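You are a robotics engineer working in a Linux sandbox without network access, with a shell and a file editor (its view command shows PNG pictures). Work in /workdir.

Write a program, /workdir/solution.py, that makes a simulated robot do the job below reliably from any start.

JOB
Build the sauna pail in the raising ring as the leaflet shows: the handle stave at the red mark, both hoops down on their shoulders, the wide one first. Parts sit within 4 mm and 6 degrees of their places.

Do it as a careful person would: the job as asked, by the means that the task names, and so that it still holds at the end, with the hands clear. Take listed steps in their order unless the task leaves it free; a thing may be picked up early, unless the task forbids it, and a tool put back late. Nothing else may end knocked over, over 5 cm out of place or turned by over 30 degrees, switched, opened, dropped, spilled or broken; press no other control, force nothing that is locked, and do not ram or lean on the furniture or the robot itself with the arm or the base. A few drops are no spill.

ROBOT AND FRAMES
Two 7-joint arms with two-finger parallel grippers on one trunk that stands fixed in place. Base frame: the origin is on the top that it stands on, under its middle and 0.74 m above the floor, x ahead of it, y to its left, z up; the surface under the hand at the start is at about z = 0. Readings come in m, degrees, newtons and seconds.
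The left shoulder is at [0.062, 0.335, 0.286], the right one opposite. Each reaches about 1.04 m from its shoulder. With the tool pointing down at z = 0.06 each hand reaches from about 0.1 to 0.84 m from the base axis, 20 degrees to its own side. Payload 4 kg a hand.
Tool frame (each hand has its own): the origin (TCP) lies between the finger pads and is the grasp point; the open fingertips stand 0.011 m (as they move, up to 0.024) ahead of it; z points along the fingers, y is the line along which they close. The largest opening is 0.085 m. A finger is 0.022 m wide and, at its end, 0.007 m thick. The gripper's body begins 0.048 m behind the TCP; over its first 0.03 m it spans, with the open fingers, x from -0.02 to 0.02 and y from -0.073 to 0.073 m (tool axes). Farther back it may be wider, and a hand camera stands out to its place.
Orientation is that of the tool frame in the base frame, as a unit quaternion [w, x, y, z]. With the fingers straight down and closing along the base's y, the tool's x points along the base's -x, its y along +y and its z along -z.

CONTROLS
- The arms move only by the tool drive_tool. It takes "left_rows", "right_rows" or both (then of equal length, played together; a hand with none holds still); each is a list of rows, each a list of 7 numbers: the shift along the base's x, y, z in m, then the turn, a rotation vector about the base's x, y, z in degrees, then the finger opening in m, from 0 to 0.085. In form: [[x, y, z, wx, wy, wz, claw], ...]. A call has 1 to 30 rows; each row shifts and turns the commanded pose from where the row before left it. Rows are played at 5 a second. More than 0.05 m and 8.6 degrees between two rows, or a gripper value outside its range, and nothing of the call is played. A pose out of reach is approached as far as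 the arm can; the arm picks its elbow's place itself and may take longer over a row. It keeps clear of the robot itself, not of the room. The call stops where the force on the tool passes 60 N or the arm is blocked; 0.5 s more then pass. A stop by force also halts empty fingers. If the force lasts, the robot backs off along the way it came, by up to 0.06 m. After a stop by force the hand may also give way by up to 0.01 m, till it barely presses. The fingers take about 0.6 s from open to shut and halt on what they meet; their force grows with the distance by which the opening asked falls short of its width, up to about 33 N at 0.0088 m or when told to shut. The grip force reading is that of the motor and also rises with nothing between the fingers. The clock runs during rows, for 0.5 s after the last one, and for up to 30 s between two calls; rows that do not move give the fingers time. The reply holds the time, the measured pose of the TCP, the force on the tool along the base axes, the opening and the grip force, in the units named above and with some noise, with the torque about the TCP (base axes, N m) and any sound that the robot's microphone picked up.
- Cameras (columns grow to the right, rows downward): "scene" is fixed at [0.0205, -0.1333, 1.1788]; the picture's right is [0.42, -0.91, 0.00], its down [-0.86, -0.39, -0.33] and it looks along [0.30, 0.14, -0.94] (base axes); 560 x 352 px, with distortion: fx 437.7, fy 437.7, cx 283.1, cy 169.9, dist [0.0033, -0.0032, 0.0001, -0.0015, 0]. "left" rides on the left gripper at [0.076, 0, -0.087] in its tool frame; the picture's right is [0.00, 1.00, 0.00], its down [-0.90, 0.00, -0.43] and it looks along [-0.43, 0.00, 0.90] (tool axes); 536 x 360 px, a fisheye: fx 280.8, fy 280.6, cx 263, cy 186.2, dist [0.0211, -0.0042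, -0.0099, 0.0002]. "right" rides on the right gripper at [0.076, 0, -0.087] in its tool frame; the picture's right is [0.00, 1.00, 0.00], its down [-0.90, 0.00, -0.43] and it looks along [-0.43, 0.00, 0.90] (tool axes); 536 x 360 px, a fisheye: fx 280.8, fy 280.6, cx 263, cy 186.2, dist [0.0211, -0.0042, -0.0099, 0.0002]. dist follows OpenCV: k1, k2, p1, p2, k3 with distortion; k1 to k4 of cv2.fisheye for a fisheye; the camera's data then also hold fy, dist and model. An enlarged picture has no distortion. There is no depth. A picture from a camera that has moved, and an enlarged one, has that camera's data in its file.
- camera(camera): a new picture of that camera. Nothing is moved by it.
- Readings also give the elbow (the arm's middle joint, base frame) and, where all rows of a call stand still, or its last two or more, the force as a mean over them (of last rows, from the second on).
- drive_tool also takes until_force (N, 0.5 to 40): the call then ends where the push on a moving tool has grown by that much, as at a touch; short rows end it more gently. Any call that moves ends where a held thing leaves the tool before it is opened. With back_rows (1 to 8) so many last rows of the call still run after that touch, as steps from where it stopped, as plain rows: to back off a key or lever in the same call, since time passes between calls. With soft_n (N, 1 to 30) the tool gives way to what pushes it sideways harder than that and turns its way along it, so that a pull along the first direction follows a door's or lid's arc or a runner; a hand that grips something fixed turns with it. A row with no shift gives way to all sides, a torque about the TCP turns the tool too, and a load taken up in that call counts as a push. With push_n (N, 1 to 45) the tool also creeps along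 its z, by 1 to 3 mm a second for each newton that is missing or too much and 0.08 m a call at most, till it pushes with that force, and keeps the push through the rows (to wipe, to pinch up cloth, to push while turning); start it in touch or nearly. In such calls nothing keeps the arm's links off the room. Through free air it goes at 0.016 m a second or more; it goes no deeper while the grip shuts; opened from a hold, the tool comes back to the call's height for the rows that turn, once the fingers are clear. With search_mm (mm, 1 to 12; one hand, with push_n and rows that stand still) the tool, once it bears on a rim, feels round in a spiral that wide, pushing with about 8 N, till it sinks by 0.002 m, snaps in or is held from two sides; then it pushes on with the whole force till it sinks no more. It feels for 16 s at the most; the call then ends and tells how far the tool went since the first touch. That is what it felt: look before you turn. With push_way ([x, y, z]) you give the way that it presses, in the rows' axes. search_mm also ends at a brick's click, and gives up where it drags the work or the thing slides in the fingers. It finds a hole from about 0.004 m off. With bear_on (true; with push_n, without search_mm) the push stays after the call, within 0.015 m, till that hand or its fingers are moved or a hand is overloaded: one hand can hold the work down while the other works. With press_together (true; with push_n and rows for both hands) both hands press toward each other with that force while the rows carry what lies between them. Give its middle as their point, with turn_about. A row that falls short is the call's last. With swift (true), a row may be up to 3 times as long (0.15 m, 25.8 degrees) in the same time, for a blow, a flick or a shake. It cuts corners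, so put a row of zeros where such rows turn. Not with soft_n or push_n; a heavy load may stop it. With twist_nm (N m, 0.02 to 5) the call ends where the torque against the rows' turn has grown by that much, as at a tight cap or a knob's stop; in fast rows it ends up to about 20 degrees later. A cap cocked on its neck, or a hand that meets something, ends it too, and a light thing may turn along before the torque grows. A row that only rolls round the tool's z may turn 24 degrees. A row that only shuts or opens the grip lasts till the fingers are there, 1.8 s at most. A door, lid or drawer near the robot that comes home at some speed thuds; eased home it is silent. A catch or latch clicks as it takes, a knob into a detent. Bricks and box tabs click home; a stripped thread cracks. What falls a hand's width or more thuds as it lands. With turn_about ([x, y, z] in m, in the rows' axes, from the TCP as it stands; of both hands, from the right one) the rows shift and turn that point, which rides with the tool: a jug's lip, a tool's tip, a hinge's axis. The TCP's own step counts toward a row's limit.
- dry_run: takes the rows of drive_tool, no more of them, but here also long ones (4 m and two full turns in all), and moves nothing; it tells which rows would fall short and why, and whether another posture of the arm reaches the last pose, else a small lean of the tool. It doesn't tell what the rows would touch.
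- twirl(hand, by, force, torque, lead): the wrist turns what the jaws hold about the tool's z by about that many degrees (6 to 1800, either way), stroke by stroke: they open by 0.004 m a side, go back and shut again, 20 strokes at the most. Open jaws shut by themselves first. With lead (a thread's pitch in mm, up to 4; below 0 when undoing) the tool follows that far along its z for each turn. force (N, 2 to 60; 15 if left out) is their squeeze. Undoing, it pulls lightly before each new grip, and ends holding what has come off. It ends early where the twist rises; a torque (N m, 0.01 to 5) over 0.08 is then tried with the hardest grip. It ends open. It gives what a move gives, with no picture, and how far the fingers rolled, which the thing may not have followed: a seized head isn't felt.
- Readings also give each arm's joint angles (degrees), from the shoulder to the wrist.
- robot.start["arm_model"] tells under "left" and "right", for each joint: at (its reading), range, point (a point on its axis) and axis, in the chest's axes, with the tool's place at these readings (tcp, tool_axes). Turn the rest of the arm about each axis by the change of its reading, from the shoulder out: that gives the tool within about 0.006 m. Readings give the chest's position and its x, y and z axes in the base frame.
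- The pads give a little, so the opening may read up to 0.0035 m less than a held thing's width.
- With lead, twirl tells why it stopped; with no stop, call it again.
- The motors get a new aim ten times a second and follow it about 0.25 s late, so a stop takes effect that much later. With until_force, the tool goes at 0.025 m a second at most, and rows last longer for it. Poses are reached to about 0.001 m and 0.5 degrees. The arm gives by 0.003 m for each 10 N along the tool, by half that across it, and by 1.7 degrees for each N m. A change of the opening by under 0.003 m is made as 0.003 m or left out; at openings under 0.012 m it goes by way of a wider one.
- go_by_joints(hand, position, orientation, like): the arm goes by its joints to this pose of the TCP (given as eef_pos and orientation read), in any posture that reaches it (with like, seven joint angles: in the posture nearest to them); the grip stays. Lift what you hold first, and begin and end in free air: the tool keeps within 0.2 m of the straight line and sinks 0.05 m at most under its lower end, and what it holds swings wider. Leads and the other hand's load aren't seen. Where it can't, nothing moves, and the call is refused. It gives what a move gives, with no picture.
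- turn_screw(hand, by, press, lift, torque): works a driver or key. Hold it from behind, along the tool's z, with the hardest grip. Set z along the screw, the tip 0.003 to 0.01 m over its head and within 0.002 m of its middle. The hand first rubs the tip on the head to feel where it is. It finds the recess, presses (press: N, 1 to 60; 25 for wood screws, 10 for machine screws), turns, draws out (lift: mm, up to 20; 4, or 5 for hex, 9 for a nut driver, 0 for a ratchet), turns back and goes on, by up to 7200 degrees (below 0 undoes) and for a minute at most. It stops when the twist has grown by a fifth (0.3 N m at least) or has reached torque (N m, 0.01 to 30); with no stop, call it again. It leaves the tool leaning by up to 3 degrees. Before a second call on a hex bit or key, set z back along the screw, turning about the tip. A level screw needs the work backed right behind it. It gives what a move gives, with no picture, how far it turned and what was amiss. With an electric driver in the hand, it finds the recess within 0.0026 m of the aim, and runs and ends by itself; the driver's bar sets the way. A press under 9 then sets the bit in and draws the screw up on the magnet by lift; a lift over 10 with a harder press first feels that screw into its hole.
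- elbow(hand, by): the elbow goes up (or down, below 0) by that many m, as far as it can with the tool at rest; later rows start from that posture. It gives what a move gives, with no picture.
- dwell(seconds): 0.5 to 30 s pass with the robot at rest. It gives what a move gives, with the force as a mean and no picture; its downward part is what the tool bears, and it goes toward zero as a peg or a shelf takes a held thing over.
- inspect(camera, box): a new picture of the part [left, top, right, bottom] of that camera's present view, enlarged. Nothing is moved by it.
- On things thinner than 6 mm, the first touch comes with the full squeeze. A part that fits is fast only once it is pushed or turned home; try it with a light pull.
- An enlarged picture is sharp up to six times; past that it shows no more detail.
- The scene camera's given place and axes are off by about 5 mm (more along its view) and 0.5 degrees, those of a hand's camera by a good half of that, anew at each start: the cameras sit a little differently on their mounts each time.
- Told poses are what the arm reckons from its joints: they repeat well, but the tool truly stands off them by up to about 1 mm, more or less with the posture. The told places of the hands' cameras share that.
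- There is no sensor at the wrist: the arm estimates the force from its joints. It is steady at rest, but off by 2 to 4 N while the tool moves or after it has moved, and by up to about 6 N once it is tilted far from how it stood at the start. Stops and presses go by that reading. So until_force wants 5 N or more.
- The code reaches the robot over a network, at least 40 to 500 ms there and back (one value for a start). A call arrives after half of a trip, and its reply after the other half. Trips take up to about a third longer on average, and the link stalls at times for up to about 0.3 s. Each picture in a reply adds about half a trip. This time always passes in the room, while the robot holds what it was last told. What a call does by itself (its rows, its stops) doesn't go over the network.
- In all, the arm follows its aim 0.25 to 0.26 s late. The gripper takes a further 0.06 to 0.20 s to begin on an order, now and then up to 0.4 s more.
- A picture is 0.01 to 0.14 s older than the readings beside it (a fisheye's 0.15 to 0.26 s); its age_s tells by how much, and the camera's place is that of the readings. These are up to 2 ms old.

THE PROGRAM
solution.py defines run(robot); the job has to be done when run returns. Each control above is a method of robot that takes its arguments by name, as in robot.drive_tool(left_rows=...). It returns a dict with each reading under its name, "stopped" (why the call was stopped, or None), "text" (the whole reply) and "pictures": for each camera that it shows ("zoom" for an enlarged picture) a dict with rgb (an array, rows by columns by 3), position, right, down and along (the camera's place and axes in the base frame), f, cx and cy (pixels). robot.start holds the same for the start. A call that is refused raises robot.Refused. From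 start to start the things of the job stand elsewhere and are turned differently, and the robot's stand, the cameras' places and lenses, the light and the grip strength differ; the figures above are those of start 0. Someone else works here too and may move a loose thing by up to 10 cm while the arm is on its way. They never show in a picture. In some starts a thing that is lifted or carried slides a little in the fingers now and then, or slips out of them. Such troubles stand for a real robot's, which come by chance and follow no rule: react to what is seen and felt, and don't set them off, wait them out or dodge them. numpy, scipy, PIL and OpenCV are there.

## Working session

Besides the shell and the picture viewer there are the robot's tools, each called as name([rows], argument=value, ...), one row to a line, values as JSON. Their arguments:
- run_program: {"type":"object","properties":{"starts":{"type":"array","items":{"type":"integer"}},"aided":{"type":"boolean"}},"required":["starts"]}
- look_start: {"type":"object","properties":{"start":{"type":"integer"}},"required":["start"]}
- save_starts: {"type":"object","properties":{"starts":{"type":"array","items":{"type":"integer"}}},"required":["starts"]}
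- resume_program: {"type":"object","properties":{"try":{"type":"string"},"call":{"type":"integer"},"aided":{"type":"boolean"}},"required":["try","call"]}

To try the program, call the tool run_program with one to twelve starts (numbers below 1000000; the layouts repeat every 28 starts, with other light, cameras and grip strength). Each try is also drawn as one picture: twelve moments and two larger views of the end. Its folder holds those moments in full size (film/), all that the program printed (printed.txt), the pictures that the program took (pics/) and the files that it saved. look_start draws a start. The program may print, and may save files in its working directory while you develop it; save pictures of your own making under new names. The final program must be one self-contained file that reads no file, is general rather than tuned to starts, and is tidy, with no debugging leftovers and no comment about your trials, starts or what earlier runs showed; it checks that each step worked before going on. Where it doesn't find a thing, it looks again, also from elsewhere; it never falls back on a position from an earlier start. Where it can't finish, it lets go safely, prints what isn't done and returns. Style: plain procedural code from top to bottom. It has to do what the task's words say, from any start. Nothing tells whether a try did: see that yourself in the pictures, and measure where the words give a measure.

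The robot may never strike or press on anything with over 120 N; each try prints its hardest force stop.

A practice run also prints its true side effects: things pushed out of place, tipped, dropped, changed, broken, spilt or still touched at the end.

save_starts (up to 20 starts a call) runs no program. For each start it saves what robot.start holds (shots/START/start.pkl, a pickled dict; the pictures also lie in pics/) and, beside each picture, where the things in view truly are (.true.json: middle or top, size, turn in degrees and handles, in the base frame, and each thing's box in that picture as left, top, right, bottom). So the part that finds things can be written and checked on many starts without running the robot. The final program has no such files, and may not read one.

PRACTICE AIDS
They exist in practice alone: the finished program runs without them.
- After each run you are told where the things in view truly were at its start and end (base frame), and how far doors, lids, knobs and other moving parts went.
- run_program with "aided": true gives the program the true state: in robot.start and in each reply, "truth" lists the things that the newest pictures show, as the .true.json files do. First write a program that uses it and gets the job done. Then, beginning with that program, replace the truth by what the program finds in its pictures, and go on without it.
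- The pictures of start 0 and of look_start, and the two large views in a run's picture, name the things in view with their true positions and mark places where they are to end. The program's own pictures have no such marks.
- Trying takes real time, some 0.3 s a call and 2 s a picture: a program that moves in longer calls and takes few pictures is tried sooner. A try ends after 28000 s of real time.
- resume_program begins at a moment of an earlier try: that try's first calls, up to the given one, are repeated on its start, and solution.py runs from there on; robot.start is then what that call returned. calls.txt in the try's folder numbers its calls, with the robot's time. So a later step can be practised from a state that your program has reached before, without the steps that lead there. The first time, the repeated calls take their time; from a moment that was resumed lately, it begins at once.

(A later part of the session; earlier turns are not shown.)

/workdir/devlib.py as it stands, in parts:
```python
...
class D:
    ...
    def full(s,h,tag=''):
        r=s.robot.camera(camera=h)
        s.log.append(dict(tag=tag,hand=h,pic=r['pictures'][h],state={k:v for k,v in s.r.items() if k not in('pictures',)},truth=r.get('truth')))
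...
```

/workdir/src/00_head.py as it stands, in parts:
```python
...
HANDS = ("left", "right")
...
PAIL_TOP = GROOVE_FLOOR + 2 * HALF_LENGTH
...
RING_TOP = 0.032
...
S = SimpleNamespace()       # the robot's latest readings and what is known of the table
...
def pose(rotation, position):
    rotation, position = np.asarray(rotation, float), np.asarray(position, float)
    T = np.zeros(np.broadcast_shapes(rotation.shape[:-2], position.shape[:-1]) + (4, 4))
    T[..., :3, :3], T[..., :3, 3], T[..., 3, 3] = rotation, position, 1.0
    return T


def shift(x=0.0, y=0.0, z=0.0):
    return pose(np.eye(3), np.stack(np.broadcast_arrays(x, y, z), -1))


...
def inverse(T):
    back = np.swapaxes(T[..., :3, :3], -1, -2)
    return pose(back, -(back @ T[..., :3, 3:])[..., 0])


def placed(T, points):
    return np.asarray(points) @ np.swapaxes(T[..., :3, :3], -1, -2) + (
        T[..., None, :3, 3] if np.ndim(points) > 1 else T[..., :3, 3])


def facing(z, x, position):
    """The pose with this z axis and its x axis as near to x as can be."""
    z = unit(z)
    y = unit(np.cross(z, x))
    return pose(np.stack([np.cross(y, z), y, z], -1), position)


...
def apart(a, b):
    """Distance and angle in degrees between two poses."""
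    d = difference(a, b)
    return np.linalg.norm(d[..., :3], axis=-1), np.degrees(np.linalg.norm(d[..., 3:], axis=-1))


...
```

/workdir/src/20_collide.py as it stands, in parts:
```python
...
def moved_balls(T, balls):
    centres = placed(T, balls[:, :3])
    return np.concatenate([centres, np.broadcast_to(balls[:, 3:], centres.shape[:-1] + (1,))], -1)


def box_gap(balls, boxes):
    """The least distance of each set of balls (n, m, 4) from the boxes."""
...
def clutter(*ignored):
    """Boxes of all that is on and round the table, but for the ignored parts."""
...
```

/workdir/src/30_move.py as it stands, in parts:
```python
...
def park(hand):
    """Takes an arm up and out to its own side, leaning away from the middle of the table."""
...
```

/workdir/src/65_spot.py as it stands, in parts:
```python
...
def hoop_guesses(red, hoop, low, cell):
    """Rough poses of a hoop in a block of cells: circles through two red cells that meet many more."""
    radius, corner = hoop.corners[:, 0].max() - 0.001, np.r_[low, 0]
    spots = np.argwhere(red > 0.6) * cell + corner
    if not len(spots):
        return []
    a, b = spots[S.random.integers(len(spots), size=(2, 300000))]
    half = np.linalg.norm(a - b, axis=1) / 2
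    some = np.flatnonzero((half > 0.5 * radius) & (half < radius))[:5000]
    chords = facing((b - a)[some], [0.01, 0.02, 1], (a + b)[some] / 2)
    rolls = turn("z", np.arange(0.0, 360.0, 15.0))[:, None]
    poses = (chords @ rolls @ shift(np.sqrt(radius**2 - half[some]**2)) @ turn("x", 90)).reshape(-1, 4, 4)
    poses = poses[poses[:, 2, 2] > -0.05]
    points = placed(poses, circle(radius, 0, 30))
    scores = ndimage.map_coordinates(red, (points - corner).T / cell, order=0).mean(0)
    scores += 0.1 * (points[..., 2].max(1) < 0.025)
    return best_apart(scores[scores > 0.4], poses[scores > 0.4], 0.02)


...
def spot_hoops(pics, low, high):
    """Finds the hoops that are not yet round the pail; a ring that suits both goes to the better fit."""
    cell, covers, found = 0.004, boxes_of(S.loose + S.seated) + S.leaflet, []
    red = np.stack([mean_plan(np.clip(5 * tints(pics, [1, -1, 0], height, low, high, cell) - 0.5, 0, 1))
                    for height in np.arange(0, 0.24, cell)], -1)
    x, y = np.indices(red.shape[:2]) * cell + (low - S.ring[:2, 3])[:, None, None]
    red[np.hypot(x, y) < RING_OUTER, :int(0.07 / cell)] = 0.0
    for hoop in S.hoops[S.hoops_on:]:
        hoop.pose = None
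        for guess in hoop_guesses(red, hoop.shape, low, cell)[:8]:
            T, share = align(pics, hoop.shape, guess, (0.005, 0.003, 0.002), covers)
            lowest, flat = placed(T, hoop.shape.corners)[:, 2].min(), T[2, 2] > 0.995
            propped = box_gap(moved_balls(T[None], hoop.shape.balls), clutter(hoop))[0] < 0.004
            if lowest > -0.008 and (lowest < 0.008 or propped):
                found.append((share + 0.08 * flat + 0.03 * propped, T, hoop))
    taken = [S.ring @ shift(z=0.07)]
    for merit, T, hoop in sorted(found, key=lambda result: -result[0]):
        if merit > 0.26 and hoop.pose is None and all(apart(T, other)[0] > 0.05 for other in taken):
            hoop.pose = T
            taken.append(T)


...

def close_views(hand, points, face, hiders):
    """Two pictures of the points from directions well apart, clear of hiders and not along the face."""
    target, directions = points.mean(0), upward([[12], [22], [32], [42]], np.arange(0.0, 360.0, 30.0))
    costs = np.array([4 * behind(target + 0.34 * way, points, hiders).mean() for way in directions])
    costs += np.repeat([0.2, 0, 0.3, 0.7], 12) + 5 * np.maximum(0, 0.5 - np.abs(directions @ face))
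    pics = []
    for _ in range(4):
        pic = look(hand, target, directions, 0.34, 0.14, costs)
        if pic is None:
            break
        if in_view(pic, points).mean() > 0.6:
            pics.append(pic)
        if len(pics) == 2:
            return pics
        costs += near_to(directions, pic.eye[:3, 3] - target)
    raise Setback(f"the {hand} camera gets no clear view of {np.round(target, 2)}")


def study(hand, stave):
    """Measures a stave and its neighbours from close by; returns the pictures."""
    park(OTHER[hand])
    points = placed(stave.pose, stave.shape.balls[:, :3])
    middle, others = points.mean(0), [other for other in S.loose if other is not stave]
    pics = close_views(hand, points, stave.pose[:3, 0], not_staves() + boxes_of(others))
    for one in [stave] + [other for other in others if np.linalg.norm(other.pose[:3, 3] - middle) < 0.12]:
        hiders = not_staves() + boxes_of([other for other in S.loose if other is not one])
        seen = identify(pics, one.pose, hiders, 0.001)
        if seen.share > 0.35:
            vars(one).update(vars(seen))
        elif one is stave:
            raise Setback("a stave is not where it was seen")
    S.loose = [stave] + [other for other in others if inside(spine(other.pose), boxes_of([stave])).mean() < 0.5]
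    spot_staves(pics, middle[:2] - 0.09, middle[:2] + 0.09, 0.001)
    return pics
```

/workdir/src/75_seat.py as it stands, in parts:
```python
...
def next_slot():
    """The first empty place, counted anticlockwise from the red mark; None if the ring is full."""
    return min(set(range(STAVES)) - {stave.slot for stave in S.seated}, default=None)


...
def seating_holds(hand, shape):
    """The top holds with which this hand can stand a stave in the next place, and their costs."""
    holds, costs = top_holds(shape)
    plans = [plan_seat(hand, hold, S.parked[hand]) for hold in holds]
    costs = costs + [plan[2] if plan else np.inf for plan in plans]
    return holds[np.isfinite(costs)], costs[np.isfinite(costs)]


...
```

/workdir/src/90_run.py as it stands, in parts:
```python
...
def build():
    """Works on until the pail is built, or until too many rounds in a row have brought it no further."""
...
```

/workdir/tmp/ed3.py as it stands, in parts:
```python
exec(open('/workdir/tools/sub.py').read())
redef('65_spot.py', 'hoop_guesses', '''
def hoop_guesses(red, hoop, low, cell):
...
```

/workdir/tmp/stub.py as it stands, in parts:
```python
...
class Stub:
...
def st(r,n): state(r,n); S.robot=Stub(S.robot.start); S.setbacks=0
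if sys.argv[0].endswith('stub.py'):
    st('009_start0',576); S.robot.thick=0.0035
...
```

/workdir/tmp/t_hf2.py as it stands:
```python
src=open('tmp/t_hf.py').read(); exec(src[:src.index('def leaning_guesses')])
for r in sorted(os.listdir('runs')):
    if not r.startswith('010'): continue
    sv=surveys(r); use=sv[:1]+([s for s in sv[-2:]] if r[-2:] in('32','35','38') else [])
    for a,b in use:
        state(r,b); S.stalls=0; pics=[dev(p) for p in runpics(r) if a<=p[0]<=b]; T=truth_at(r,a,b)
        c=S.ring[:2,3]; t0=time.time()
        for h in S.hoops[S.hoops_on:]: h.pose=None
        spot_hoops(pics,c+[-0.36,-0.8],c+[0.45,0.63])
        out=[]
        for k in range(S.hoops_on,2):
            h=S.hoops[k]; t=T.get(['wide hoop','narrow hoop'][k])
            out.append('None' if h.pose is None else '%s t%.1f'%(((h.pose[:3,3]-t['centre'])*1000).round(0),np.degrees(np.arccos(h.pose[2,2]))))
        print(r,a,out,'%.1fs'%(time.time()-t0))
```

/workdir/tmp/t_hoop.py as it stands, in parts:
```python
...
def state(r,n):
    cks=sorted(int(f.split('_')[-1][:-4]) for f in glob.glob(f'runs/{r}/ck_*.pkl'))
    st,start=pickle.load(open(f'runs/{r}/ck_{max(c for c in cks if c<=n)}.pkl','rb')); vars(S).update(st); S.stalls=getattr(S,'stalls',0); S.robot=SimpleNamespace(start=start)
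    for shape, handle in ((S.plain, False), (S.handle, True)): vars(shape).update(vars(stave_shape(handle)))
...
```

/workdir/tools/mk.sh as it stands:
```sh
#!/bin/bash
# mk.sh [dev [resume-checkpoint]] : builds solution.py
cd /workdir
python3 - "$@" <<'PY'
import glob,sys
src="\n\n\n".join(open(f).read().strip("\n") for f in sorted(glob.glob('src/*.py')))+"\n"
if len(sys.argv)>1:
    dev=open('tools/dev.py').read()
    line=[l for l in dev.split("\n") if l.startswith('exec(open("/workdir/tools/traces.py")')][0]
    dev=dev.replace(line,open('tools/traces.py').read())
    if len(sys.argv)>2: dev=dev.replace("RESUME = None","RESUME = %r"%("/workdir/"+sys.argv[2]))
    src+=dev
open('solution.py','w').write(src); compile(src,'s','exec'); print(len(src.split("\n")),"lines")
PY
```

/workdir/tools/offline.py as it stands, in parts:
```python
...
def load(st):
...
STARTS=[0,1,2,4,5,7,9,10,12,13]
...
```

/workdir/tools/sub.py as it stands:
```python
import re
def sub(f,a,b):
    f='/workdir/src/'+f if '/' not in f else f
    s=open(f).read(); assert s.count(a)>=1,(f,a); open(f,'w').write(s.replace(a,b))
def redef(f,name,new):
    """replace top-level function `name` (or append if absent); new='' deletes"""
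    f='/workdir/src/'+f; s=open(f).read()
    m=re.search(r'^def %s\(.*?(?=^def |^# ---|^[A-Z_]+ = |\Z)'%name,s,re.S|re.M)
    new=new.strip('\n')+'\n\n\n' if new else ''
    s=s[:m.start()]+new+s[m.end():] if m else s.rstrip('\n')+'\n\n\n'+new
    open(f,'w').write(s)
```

View /workdir/tmp/a.png

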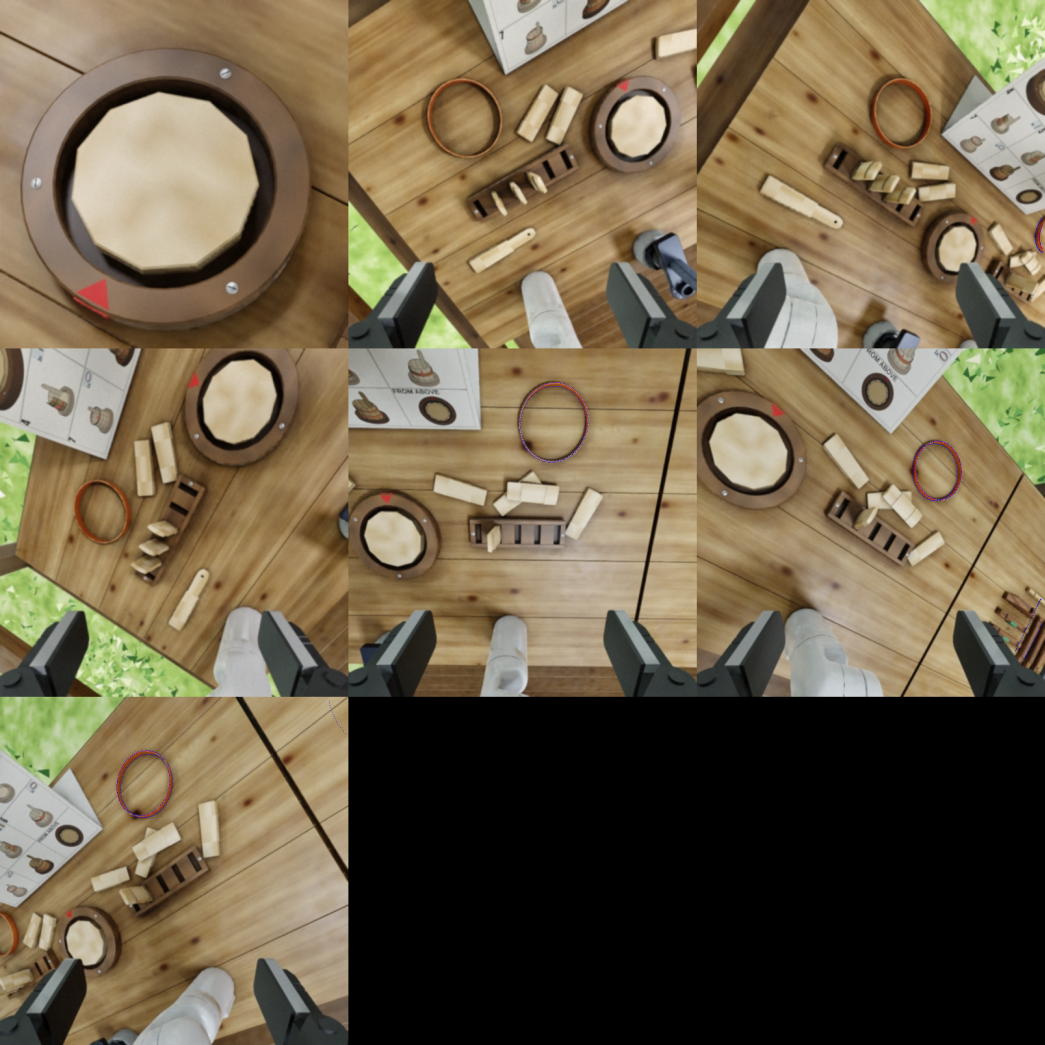

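```bash
cd /workdir && cat > tmp/ed4.py <<'EOF'
exec(open('/workdir/tools/sub.py').read())
sub('65_spot.py','np.argwhere(red > 0.6)','np.argwhere(red > 0.7)')
sub('65_spot.py','''            lowest, flat = placed(T, hoop.shape.corners)[:, 2].min(), T[2, 2] > 0.995
            propped = box_gap(moved_balls(T[None], hoop.shape.balls), clutter(hoop))[0] < 0.004
            if lowest > -0.008 and (lowest < 0.008 or propped):
                found.append((share + 0.08 * flat + 0.03 * propped, T, hoop))
''','''            lowest, at_pail = placed(T, hoop.shape.corners)[:, 2].min(), apart(T * [[1], [1], [0], [1]], S.ring)[0] < 0.13
            if -0.01 < lowest < (PAIL_TOP + 0.02 if at_pail else RING_TOP):
                found.append((share + 0.1 * (T[2, 2] > 0.995 and lowest < 0.005), T, hoop))
''')
sub('65_spot.py','''            lowest, at_pail = placed(T, hoop.shape.corners)[:, 2].min(), apart(T * [[1], [1], [0], [1]], S.ring)[0] < 0.13
''','''            lowest = placed(T, hoop.shape.corners)[:, 2].min()
            at_pail = np.linalg.norm(T[:2, 3] - S.ring[:2, 3]) < 0.13
''')
EOF
python3 tmp/ed4.py; sed -i 's/if a<=p\[0\]<=b\]; T=/if a<p[0]<=b]; T=/; s/if not r.startswith(.010.)/if r[:3] not in ("010","007","009")/' tmp/t_hf2.py; OMP_NUM_THREADS=1 python3 tmp/t_hf2.py
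```

```text
Traceback (most recent call last):
  File "/workdir/tmp/t_hf2.py", line 4, in <module>
    sv=surveys(r); use=sv[:1]+([s for s in sv[-2:]] if r[-2:] in('32','35','38') else [])
  File "<string>", line 4, in surveys
FileNotFoundError: [Errno 2] No such file or directory: 'runs/007_start1/log.txt'
```

```bash
cd /workdir && sed -i 's/if r\[:3\] not in ("010","007","009")/if r[:3] not in ("010",)/' tmp/t_hf2.py; cat > tmp/t_hf4.py <<'EOF'
exec(open('tmp/t_hoop.py').read())
state('010_start28',30); S.loose=[]; S.racks={}; S.leaflet=[]
for st in STARTS:
    P,T=load(st); c=S.ring[:2,3]
    spot_hoops(P['survey'],c+[-0.36,-0.8],c+[0.45,0.63]); out=[]
    T={t['name']:t for t in (T.values() if isinstance(T,dict) else T)}
    for k in range(2):
        h=S.hoops[k]; t=T.get(['wide hoop','narrow hoop'][k])
        out.append('None' if h.pose is None else '%s t%.1f'%(((h.pose[:3,3]-t['centre'])*1000).round(0),np.degrees(np.arccos(h.pose[2,2]))))
    print(st,out)
EOF
(OMP_NUM_THREADS=1 python3 tmp/t_hf2.py > tmp/o1.txt 2>&1 &) ; OMP_NUM_THREADS=1 python3 tmp/t_hf4.py; sleep 45; cat tmp/o1.txt
```

```text
Traceback (most recent call last):
  File "/workdir/tmp/t_hf4.py", line 2, in <module>
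    state('010_start28',30); S.loose=[]; S.racks={}; S.leaflet=[]
    ~~~~~^^^^^^^^^^^^^^^^^^
  File "<string>", line 13, in state
ValueError: max() iterable argument is empty
```

```bash
cd /workdir && sed -i "s/state('010_start28',30)/state('010_start28',60)/" tmp/t_hf4.py; OMP_NUM_THREADS=1 python3 tmp/t_hf4.py; cat tmp/o1.txt
```

```text
0 ['[ 1.  0. -0.] t1.3', '[ 2. -1. -1.] t0.6']
1 ['[ 1. -0. -1.] t1.3', '[ 0. -1.  0.] t2.1']
2 ['[ 0.  1. -2.] t1.0', '[ 0. -1. -3.] t0.3']
4 ['[-1.  1. -2.] t1.0', '[-1.  1. -3.] t0.5']
5 ['[ 1.  0. -1.] t0.7', '[ 0. -0. -3.] t0.6']
7 ['[ 1. -1. -1.] t0.5', '[-1. -2. -3.] t0.7']
9 ['[ 1. -0. -1.] t0.1', '[-0. -1. -3.] t0.1']
10 ['[ 0.  0. -4.] t0.8', '[ 1. -2. -3.] t0.5']
12 ['[ 1.  2. -3.] t0.6', '[ 1. -0. -2.] t0.4']
13 ['[ 0. -0. -5.] t0.6', '[-1. -1. -2.] t0.2']
010_start28 23 ['[ 1. -1. -1.] t1.0', '[ 1. -2. -3.] t0.1'] 4.4s
010_start29 25 ['[ 2. -1. -0.] t0.5', '[ 1. -1. -2.] t0.4'] 4.4s
010_start30 23 ['[ 1.  0. -3.] t0.8', '[ 1. -1. -2.] t0.3'] 4.4s
010_start31 23 ['[ 1.  0. -1.] t0.8', '[-1. -1. -3.] t0.4'] 4.5s
010_start32 23 ['[1. 0. 0.] t0.6', '[ 1. -0.  1.] t1.3'] 4.7s
010_start32 288 ['[2. 0. 1.] t1.3', '[ 1. -0.  2.] t0.8'] 4.6s
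010_start32 532 ['[ 0. -1.  0.] t1.1', '[ 1. -0.  0.] t0.7'] 4.9s
010_start33 23 ['[ 2. -0.  1.] t0.4', '[ 1. -0. -2.] t0.4'] 4.7s
010_start34 22 ['[ 2. -1. -1.] t1.2', '[ 0. -2. -2.] t0.9'] 4.7s
010_start35 23 ['[ 2.  0. -1.] t0.3', '[-0. -1. -2.] t0.8'] 4.6s
010_start35 695 ['[ 0. -1. -0.] t0.2'] 3.7s
010_start35 715 ['[ 1. -2. -1.] t0.4'] 3.7s
010_start36 21 ['[ 2. -1. -2.] t0.6', '[ 1. -1. -3.] t0.3'] 4.9s
010_start38 22 ['[ 0. -0. -4.] t0.5', '[-0. -1. -4.] t0.3'] 4.3s
010_start38 618 ['[ 0. -1. -2.] t0.7'] 3.3s
010_start38 663 ['[-0.  0. -3.] t0.4'] 3.3s
010_start40 23 ['[ 2.  1. -3.] t0.8', '[ 1.  0. -2.] t0.3'] 4.5s
010_start41 27 ['[ 0.  0. -3.] t0.8', '[-1. -1. -2.] t0.3'] 4.2s
```

```bash
cd /workdir && cat > tmp/ed5.py <<'EOF'
exec(open('/workdir/tools/sub.py').read())
sub('65_spot.py','''            if -0.01 < lowest < (PAIL_TOP + 0.02 if at_pail else RING_TOP):
                found.append((share + 0.1 * (T[2, 2] > 0.995 and lowest < 0.005), T, hoop))
''','''            if -0.014 < lowest < (PAIL_TOP + 0.02 if at_pail else RING_TOP):
                flat = T[2, 2] > 0.995 and lowest < 0.005
                found.append((share + 0.1 * flat, shift(z=max(0, -lowest)) @ T, hoop))
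''')
EOF
python3 tmp/ed5.py; cat > tmp/stub2.py <<'EOF'
exec(open('tmp/stub.py').read().split("if sys.argv[0]")[0])
log=lambda *a:None
for f in ('65_spot',): 
    src=open('src/65_spot.py').read(); exec(src[src.index('def close_views'):src.index('def study')])
def snap(hand,target,radius):
    eye=S.tool[hand]@S.mount[hand]; eye=facing(target-eye[:3,3],[1,0,0],eye[:3,3])
    return SimpleNamespace(eye=eye,f=600.,centre=np.array([300.,300.]),robot=np.full((600,600),9.0),hand=hand)
spot_staves=lambda *a:None
identify=lambda pics,g,*a:SimpleNamespace(pose=g,share=0.9)
survey=lambda:print('survey')
Stub.verbose=False
_p=print
def print(*a,**k):
    if not (a and a[0]=='  drive'): _p(*a,**k)
r=sys.argv[1]; st(r,int(sys.argv[2])); S.robot.thick=0.0097; S.stock_taken=True; S.reply={'text':''}; S.parked={}
for h in HANDS: park(h)
seq=[]
def find_on_pail(hoop,shoulder): return S.ring@shift(z=shoulder+hoop.shape.corners[:,2].max())
_a=add_stave
def add_stave():
    t0=time.time(); _a(); print('stave',len(S.seated),'%.1fs'%(time.time()-t0))
t0=time.time(); build(); print(len(S.seated),S.hoops_on,S.stalls,time.time()-t0)
EOF
ls runs/010_start29/ck* | head -3; ls runs/010_start31/ck* | head -3; (OMP_NUM_THREADS=1 timeout 550 python3 tmp/stub2.py 010_start29 60 > tmp/o1.txt 2>&1 &) ; OMP_NUM_THREADS=1 timeout 550 python3 tmp/stub2.py 010_start31 60 2>&1 | tail -30; sleep 10; tail -30 tmp/o1.txt
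```

```text
runs/010_start29/ck_1042.pkl
runs/010_start29/ck_1077.pkl
runs/010_start29/ck_1109.pkl
runs/010_start31/ck_114.pkl
runs/010_start31/ck_159.pkl
runs/010_start31/ck_183.pkl
stave 1 6.3s
stave 2 2.2s
stave 3 1.1s
stave 4 1.2s
stave 5 1.4s
stave 6 1.3s
stave 7 4.1s
stave 8 6.3s
stave 9 5.5s
stave 10 3.6s
stave 11 4.2s
11 2 0 37.95506262779236
```

```bash
cd /workdir && sleep 60; cat tmp/o1.txt; ps aux | grep stub2 | head -3
```

```text
stave 1 7.2s
stave 2 6.0s
stave 3 1.9s
stave 4 2.2s
stave 5 2.0s
stave 6 2.6s
stave 7 5.3s
stave 8 4.0s
survey
stave 8 12.6s
stave 9 4.9s
Setback: no stave for the next place is to be seen
Traceback (most recent call last):
  File "/workdir/tmp/stub2.py", line 22, in <module>
    t0=time.time(); build(); print(len(S.seated),S.hoops_on,S.stalls,time.time()-t0)
                    ~~~~~^^
  File "src/90_run.py", line 54, in build
    take_stock()
    ~~~~~~~~~~^^
  File "src/90_run.py", line 39, in take_stock
    if not S.ring_pics:
           ^^^^^^^^^^^
AttributeError: 'types.SimpleNamespace' object has no attribute 'ring_pics'
agent     5174  0.0  0.0   4320  2700 ?        S    10:59   0:00 grep stub2
```

```bash
cd /workdir && cat >> tmp/stub2.py <<'EOF'
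EOF
python3 - <<'EOF'
s=open('/workdir/tmp/stub2.py').read()
s=s.replace("t0=time.time(); build()","""S.ring_pics=[0]
_pd=put_down
def put_down(hand):
    part=S.held[hand]; print('put_down',hand,next_slot(),[len(seating_holds(h,part.shape)[0]) for h in HANDS],S.ring[:2,3], part.pose[:3,3], inverse(part.grip)[:3,2:].T.round(3)); _pd(hand); print(' at',part.pose[:3,3])
    if part.shape in (S.plain,S.handle): S.loose.append(part)
t0=time.time(); build()""")
open('/workdir/tmp/stub2.py','w').write(s)
EOF
(OMP_NUM_THREADS=1 timeout 550 python3 tmp/stub2.py 010_start30 60 > tmp/o1.txt 2>&1 &) ; OMP_NUM_THREADS=1 timeout 550 python3 tmp/stub2.py 010_start29 60 2>&1 | tail -30;  tail -30 tmp/o1.txt
```

```text
Setback: no stave for the next place is to be seen
survey
Setback: no stave for the next place is to be seen
survey
Setback: no stave for the next place is to be seen
survey
Setback: no stave for the next place is to be seen
survey
Setback: no stave for the next place is to be seen
survey
Setback: no stave for the next place is to be seen
survey
Setback: no stave for the next place is to be seen
survey
Setback: no stave for the next place is to be seen
survey
Setback: no stave for the next place is to be seen
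survey
Setback: no stave for the next place is to be seen
survey
Setback: no stave for the next place is to be seen
survey
Setback: no stave for the next place is to be seen
survey
Setback: no stave for the next place is to be seen
survey
Setback: no stave for the next place is to be seen
survey
Setback: no stave for the next place is to be seen
10 0 16 59.91784191131592
stave 1 4.5s
stave 2 1.0s
stave 3 1.2s
put_down left 3 [10, 12] [0.3203 0.1397] [0.2728 0.3251 0.0075] [[ 0.966  0.    -0.259]
 [-0.02   0.     0.045]]
 at [ 0.4304 -0.0202  0.0078]
survey
stave 3 4.7s
stave 4 6.8s
stave 5 5.4s
stave 6 9.5s
stave 7 8.2s
stave 8 4.3s
stave 9 3.3s
stave 10 3.9s
stave 11 2.8s
11 2 0 56.36800813674927
```

```bash
cd /workdir && tools/mk.sh dev && cp -r src tmp/src_011 && python3 -m pyflakes solution.py 2>/dev/null | head
```

```text
2162 lines
```

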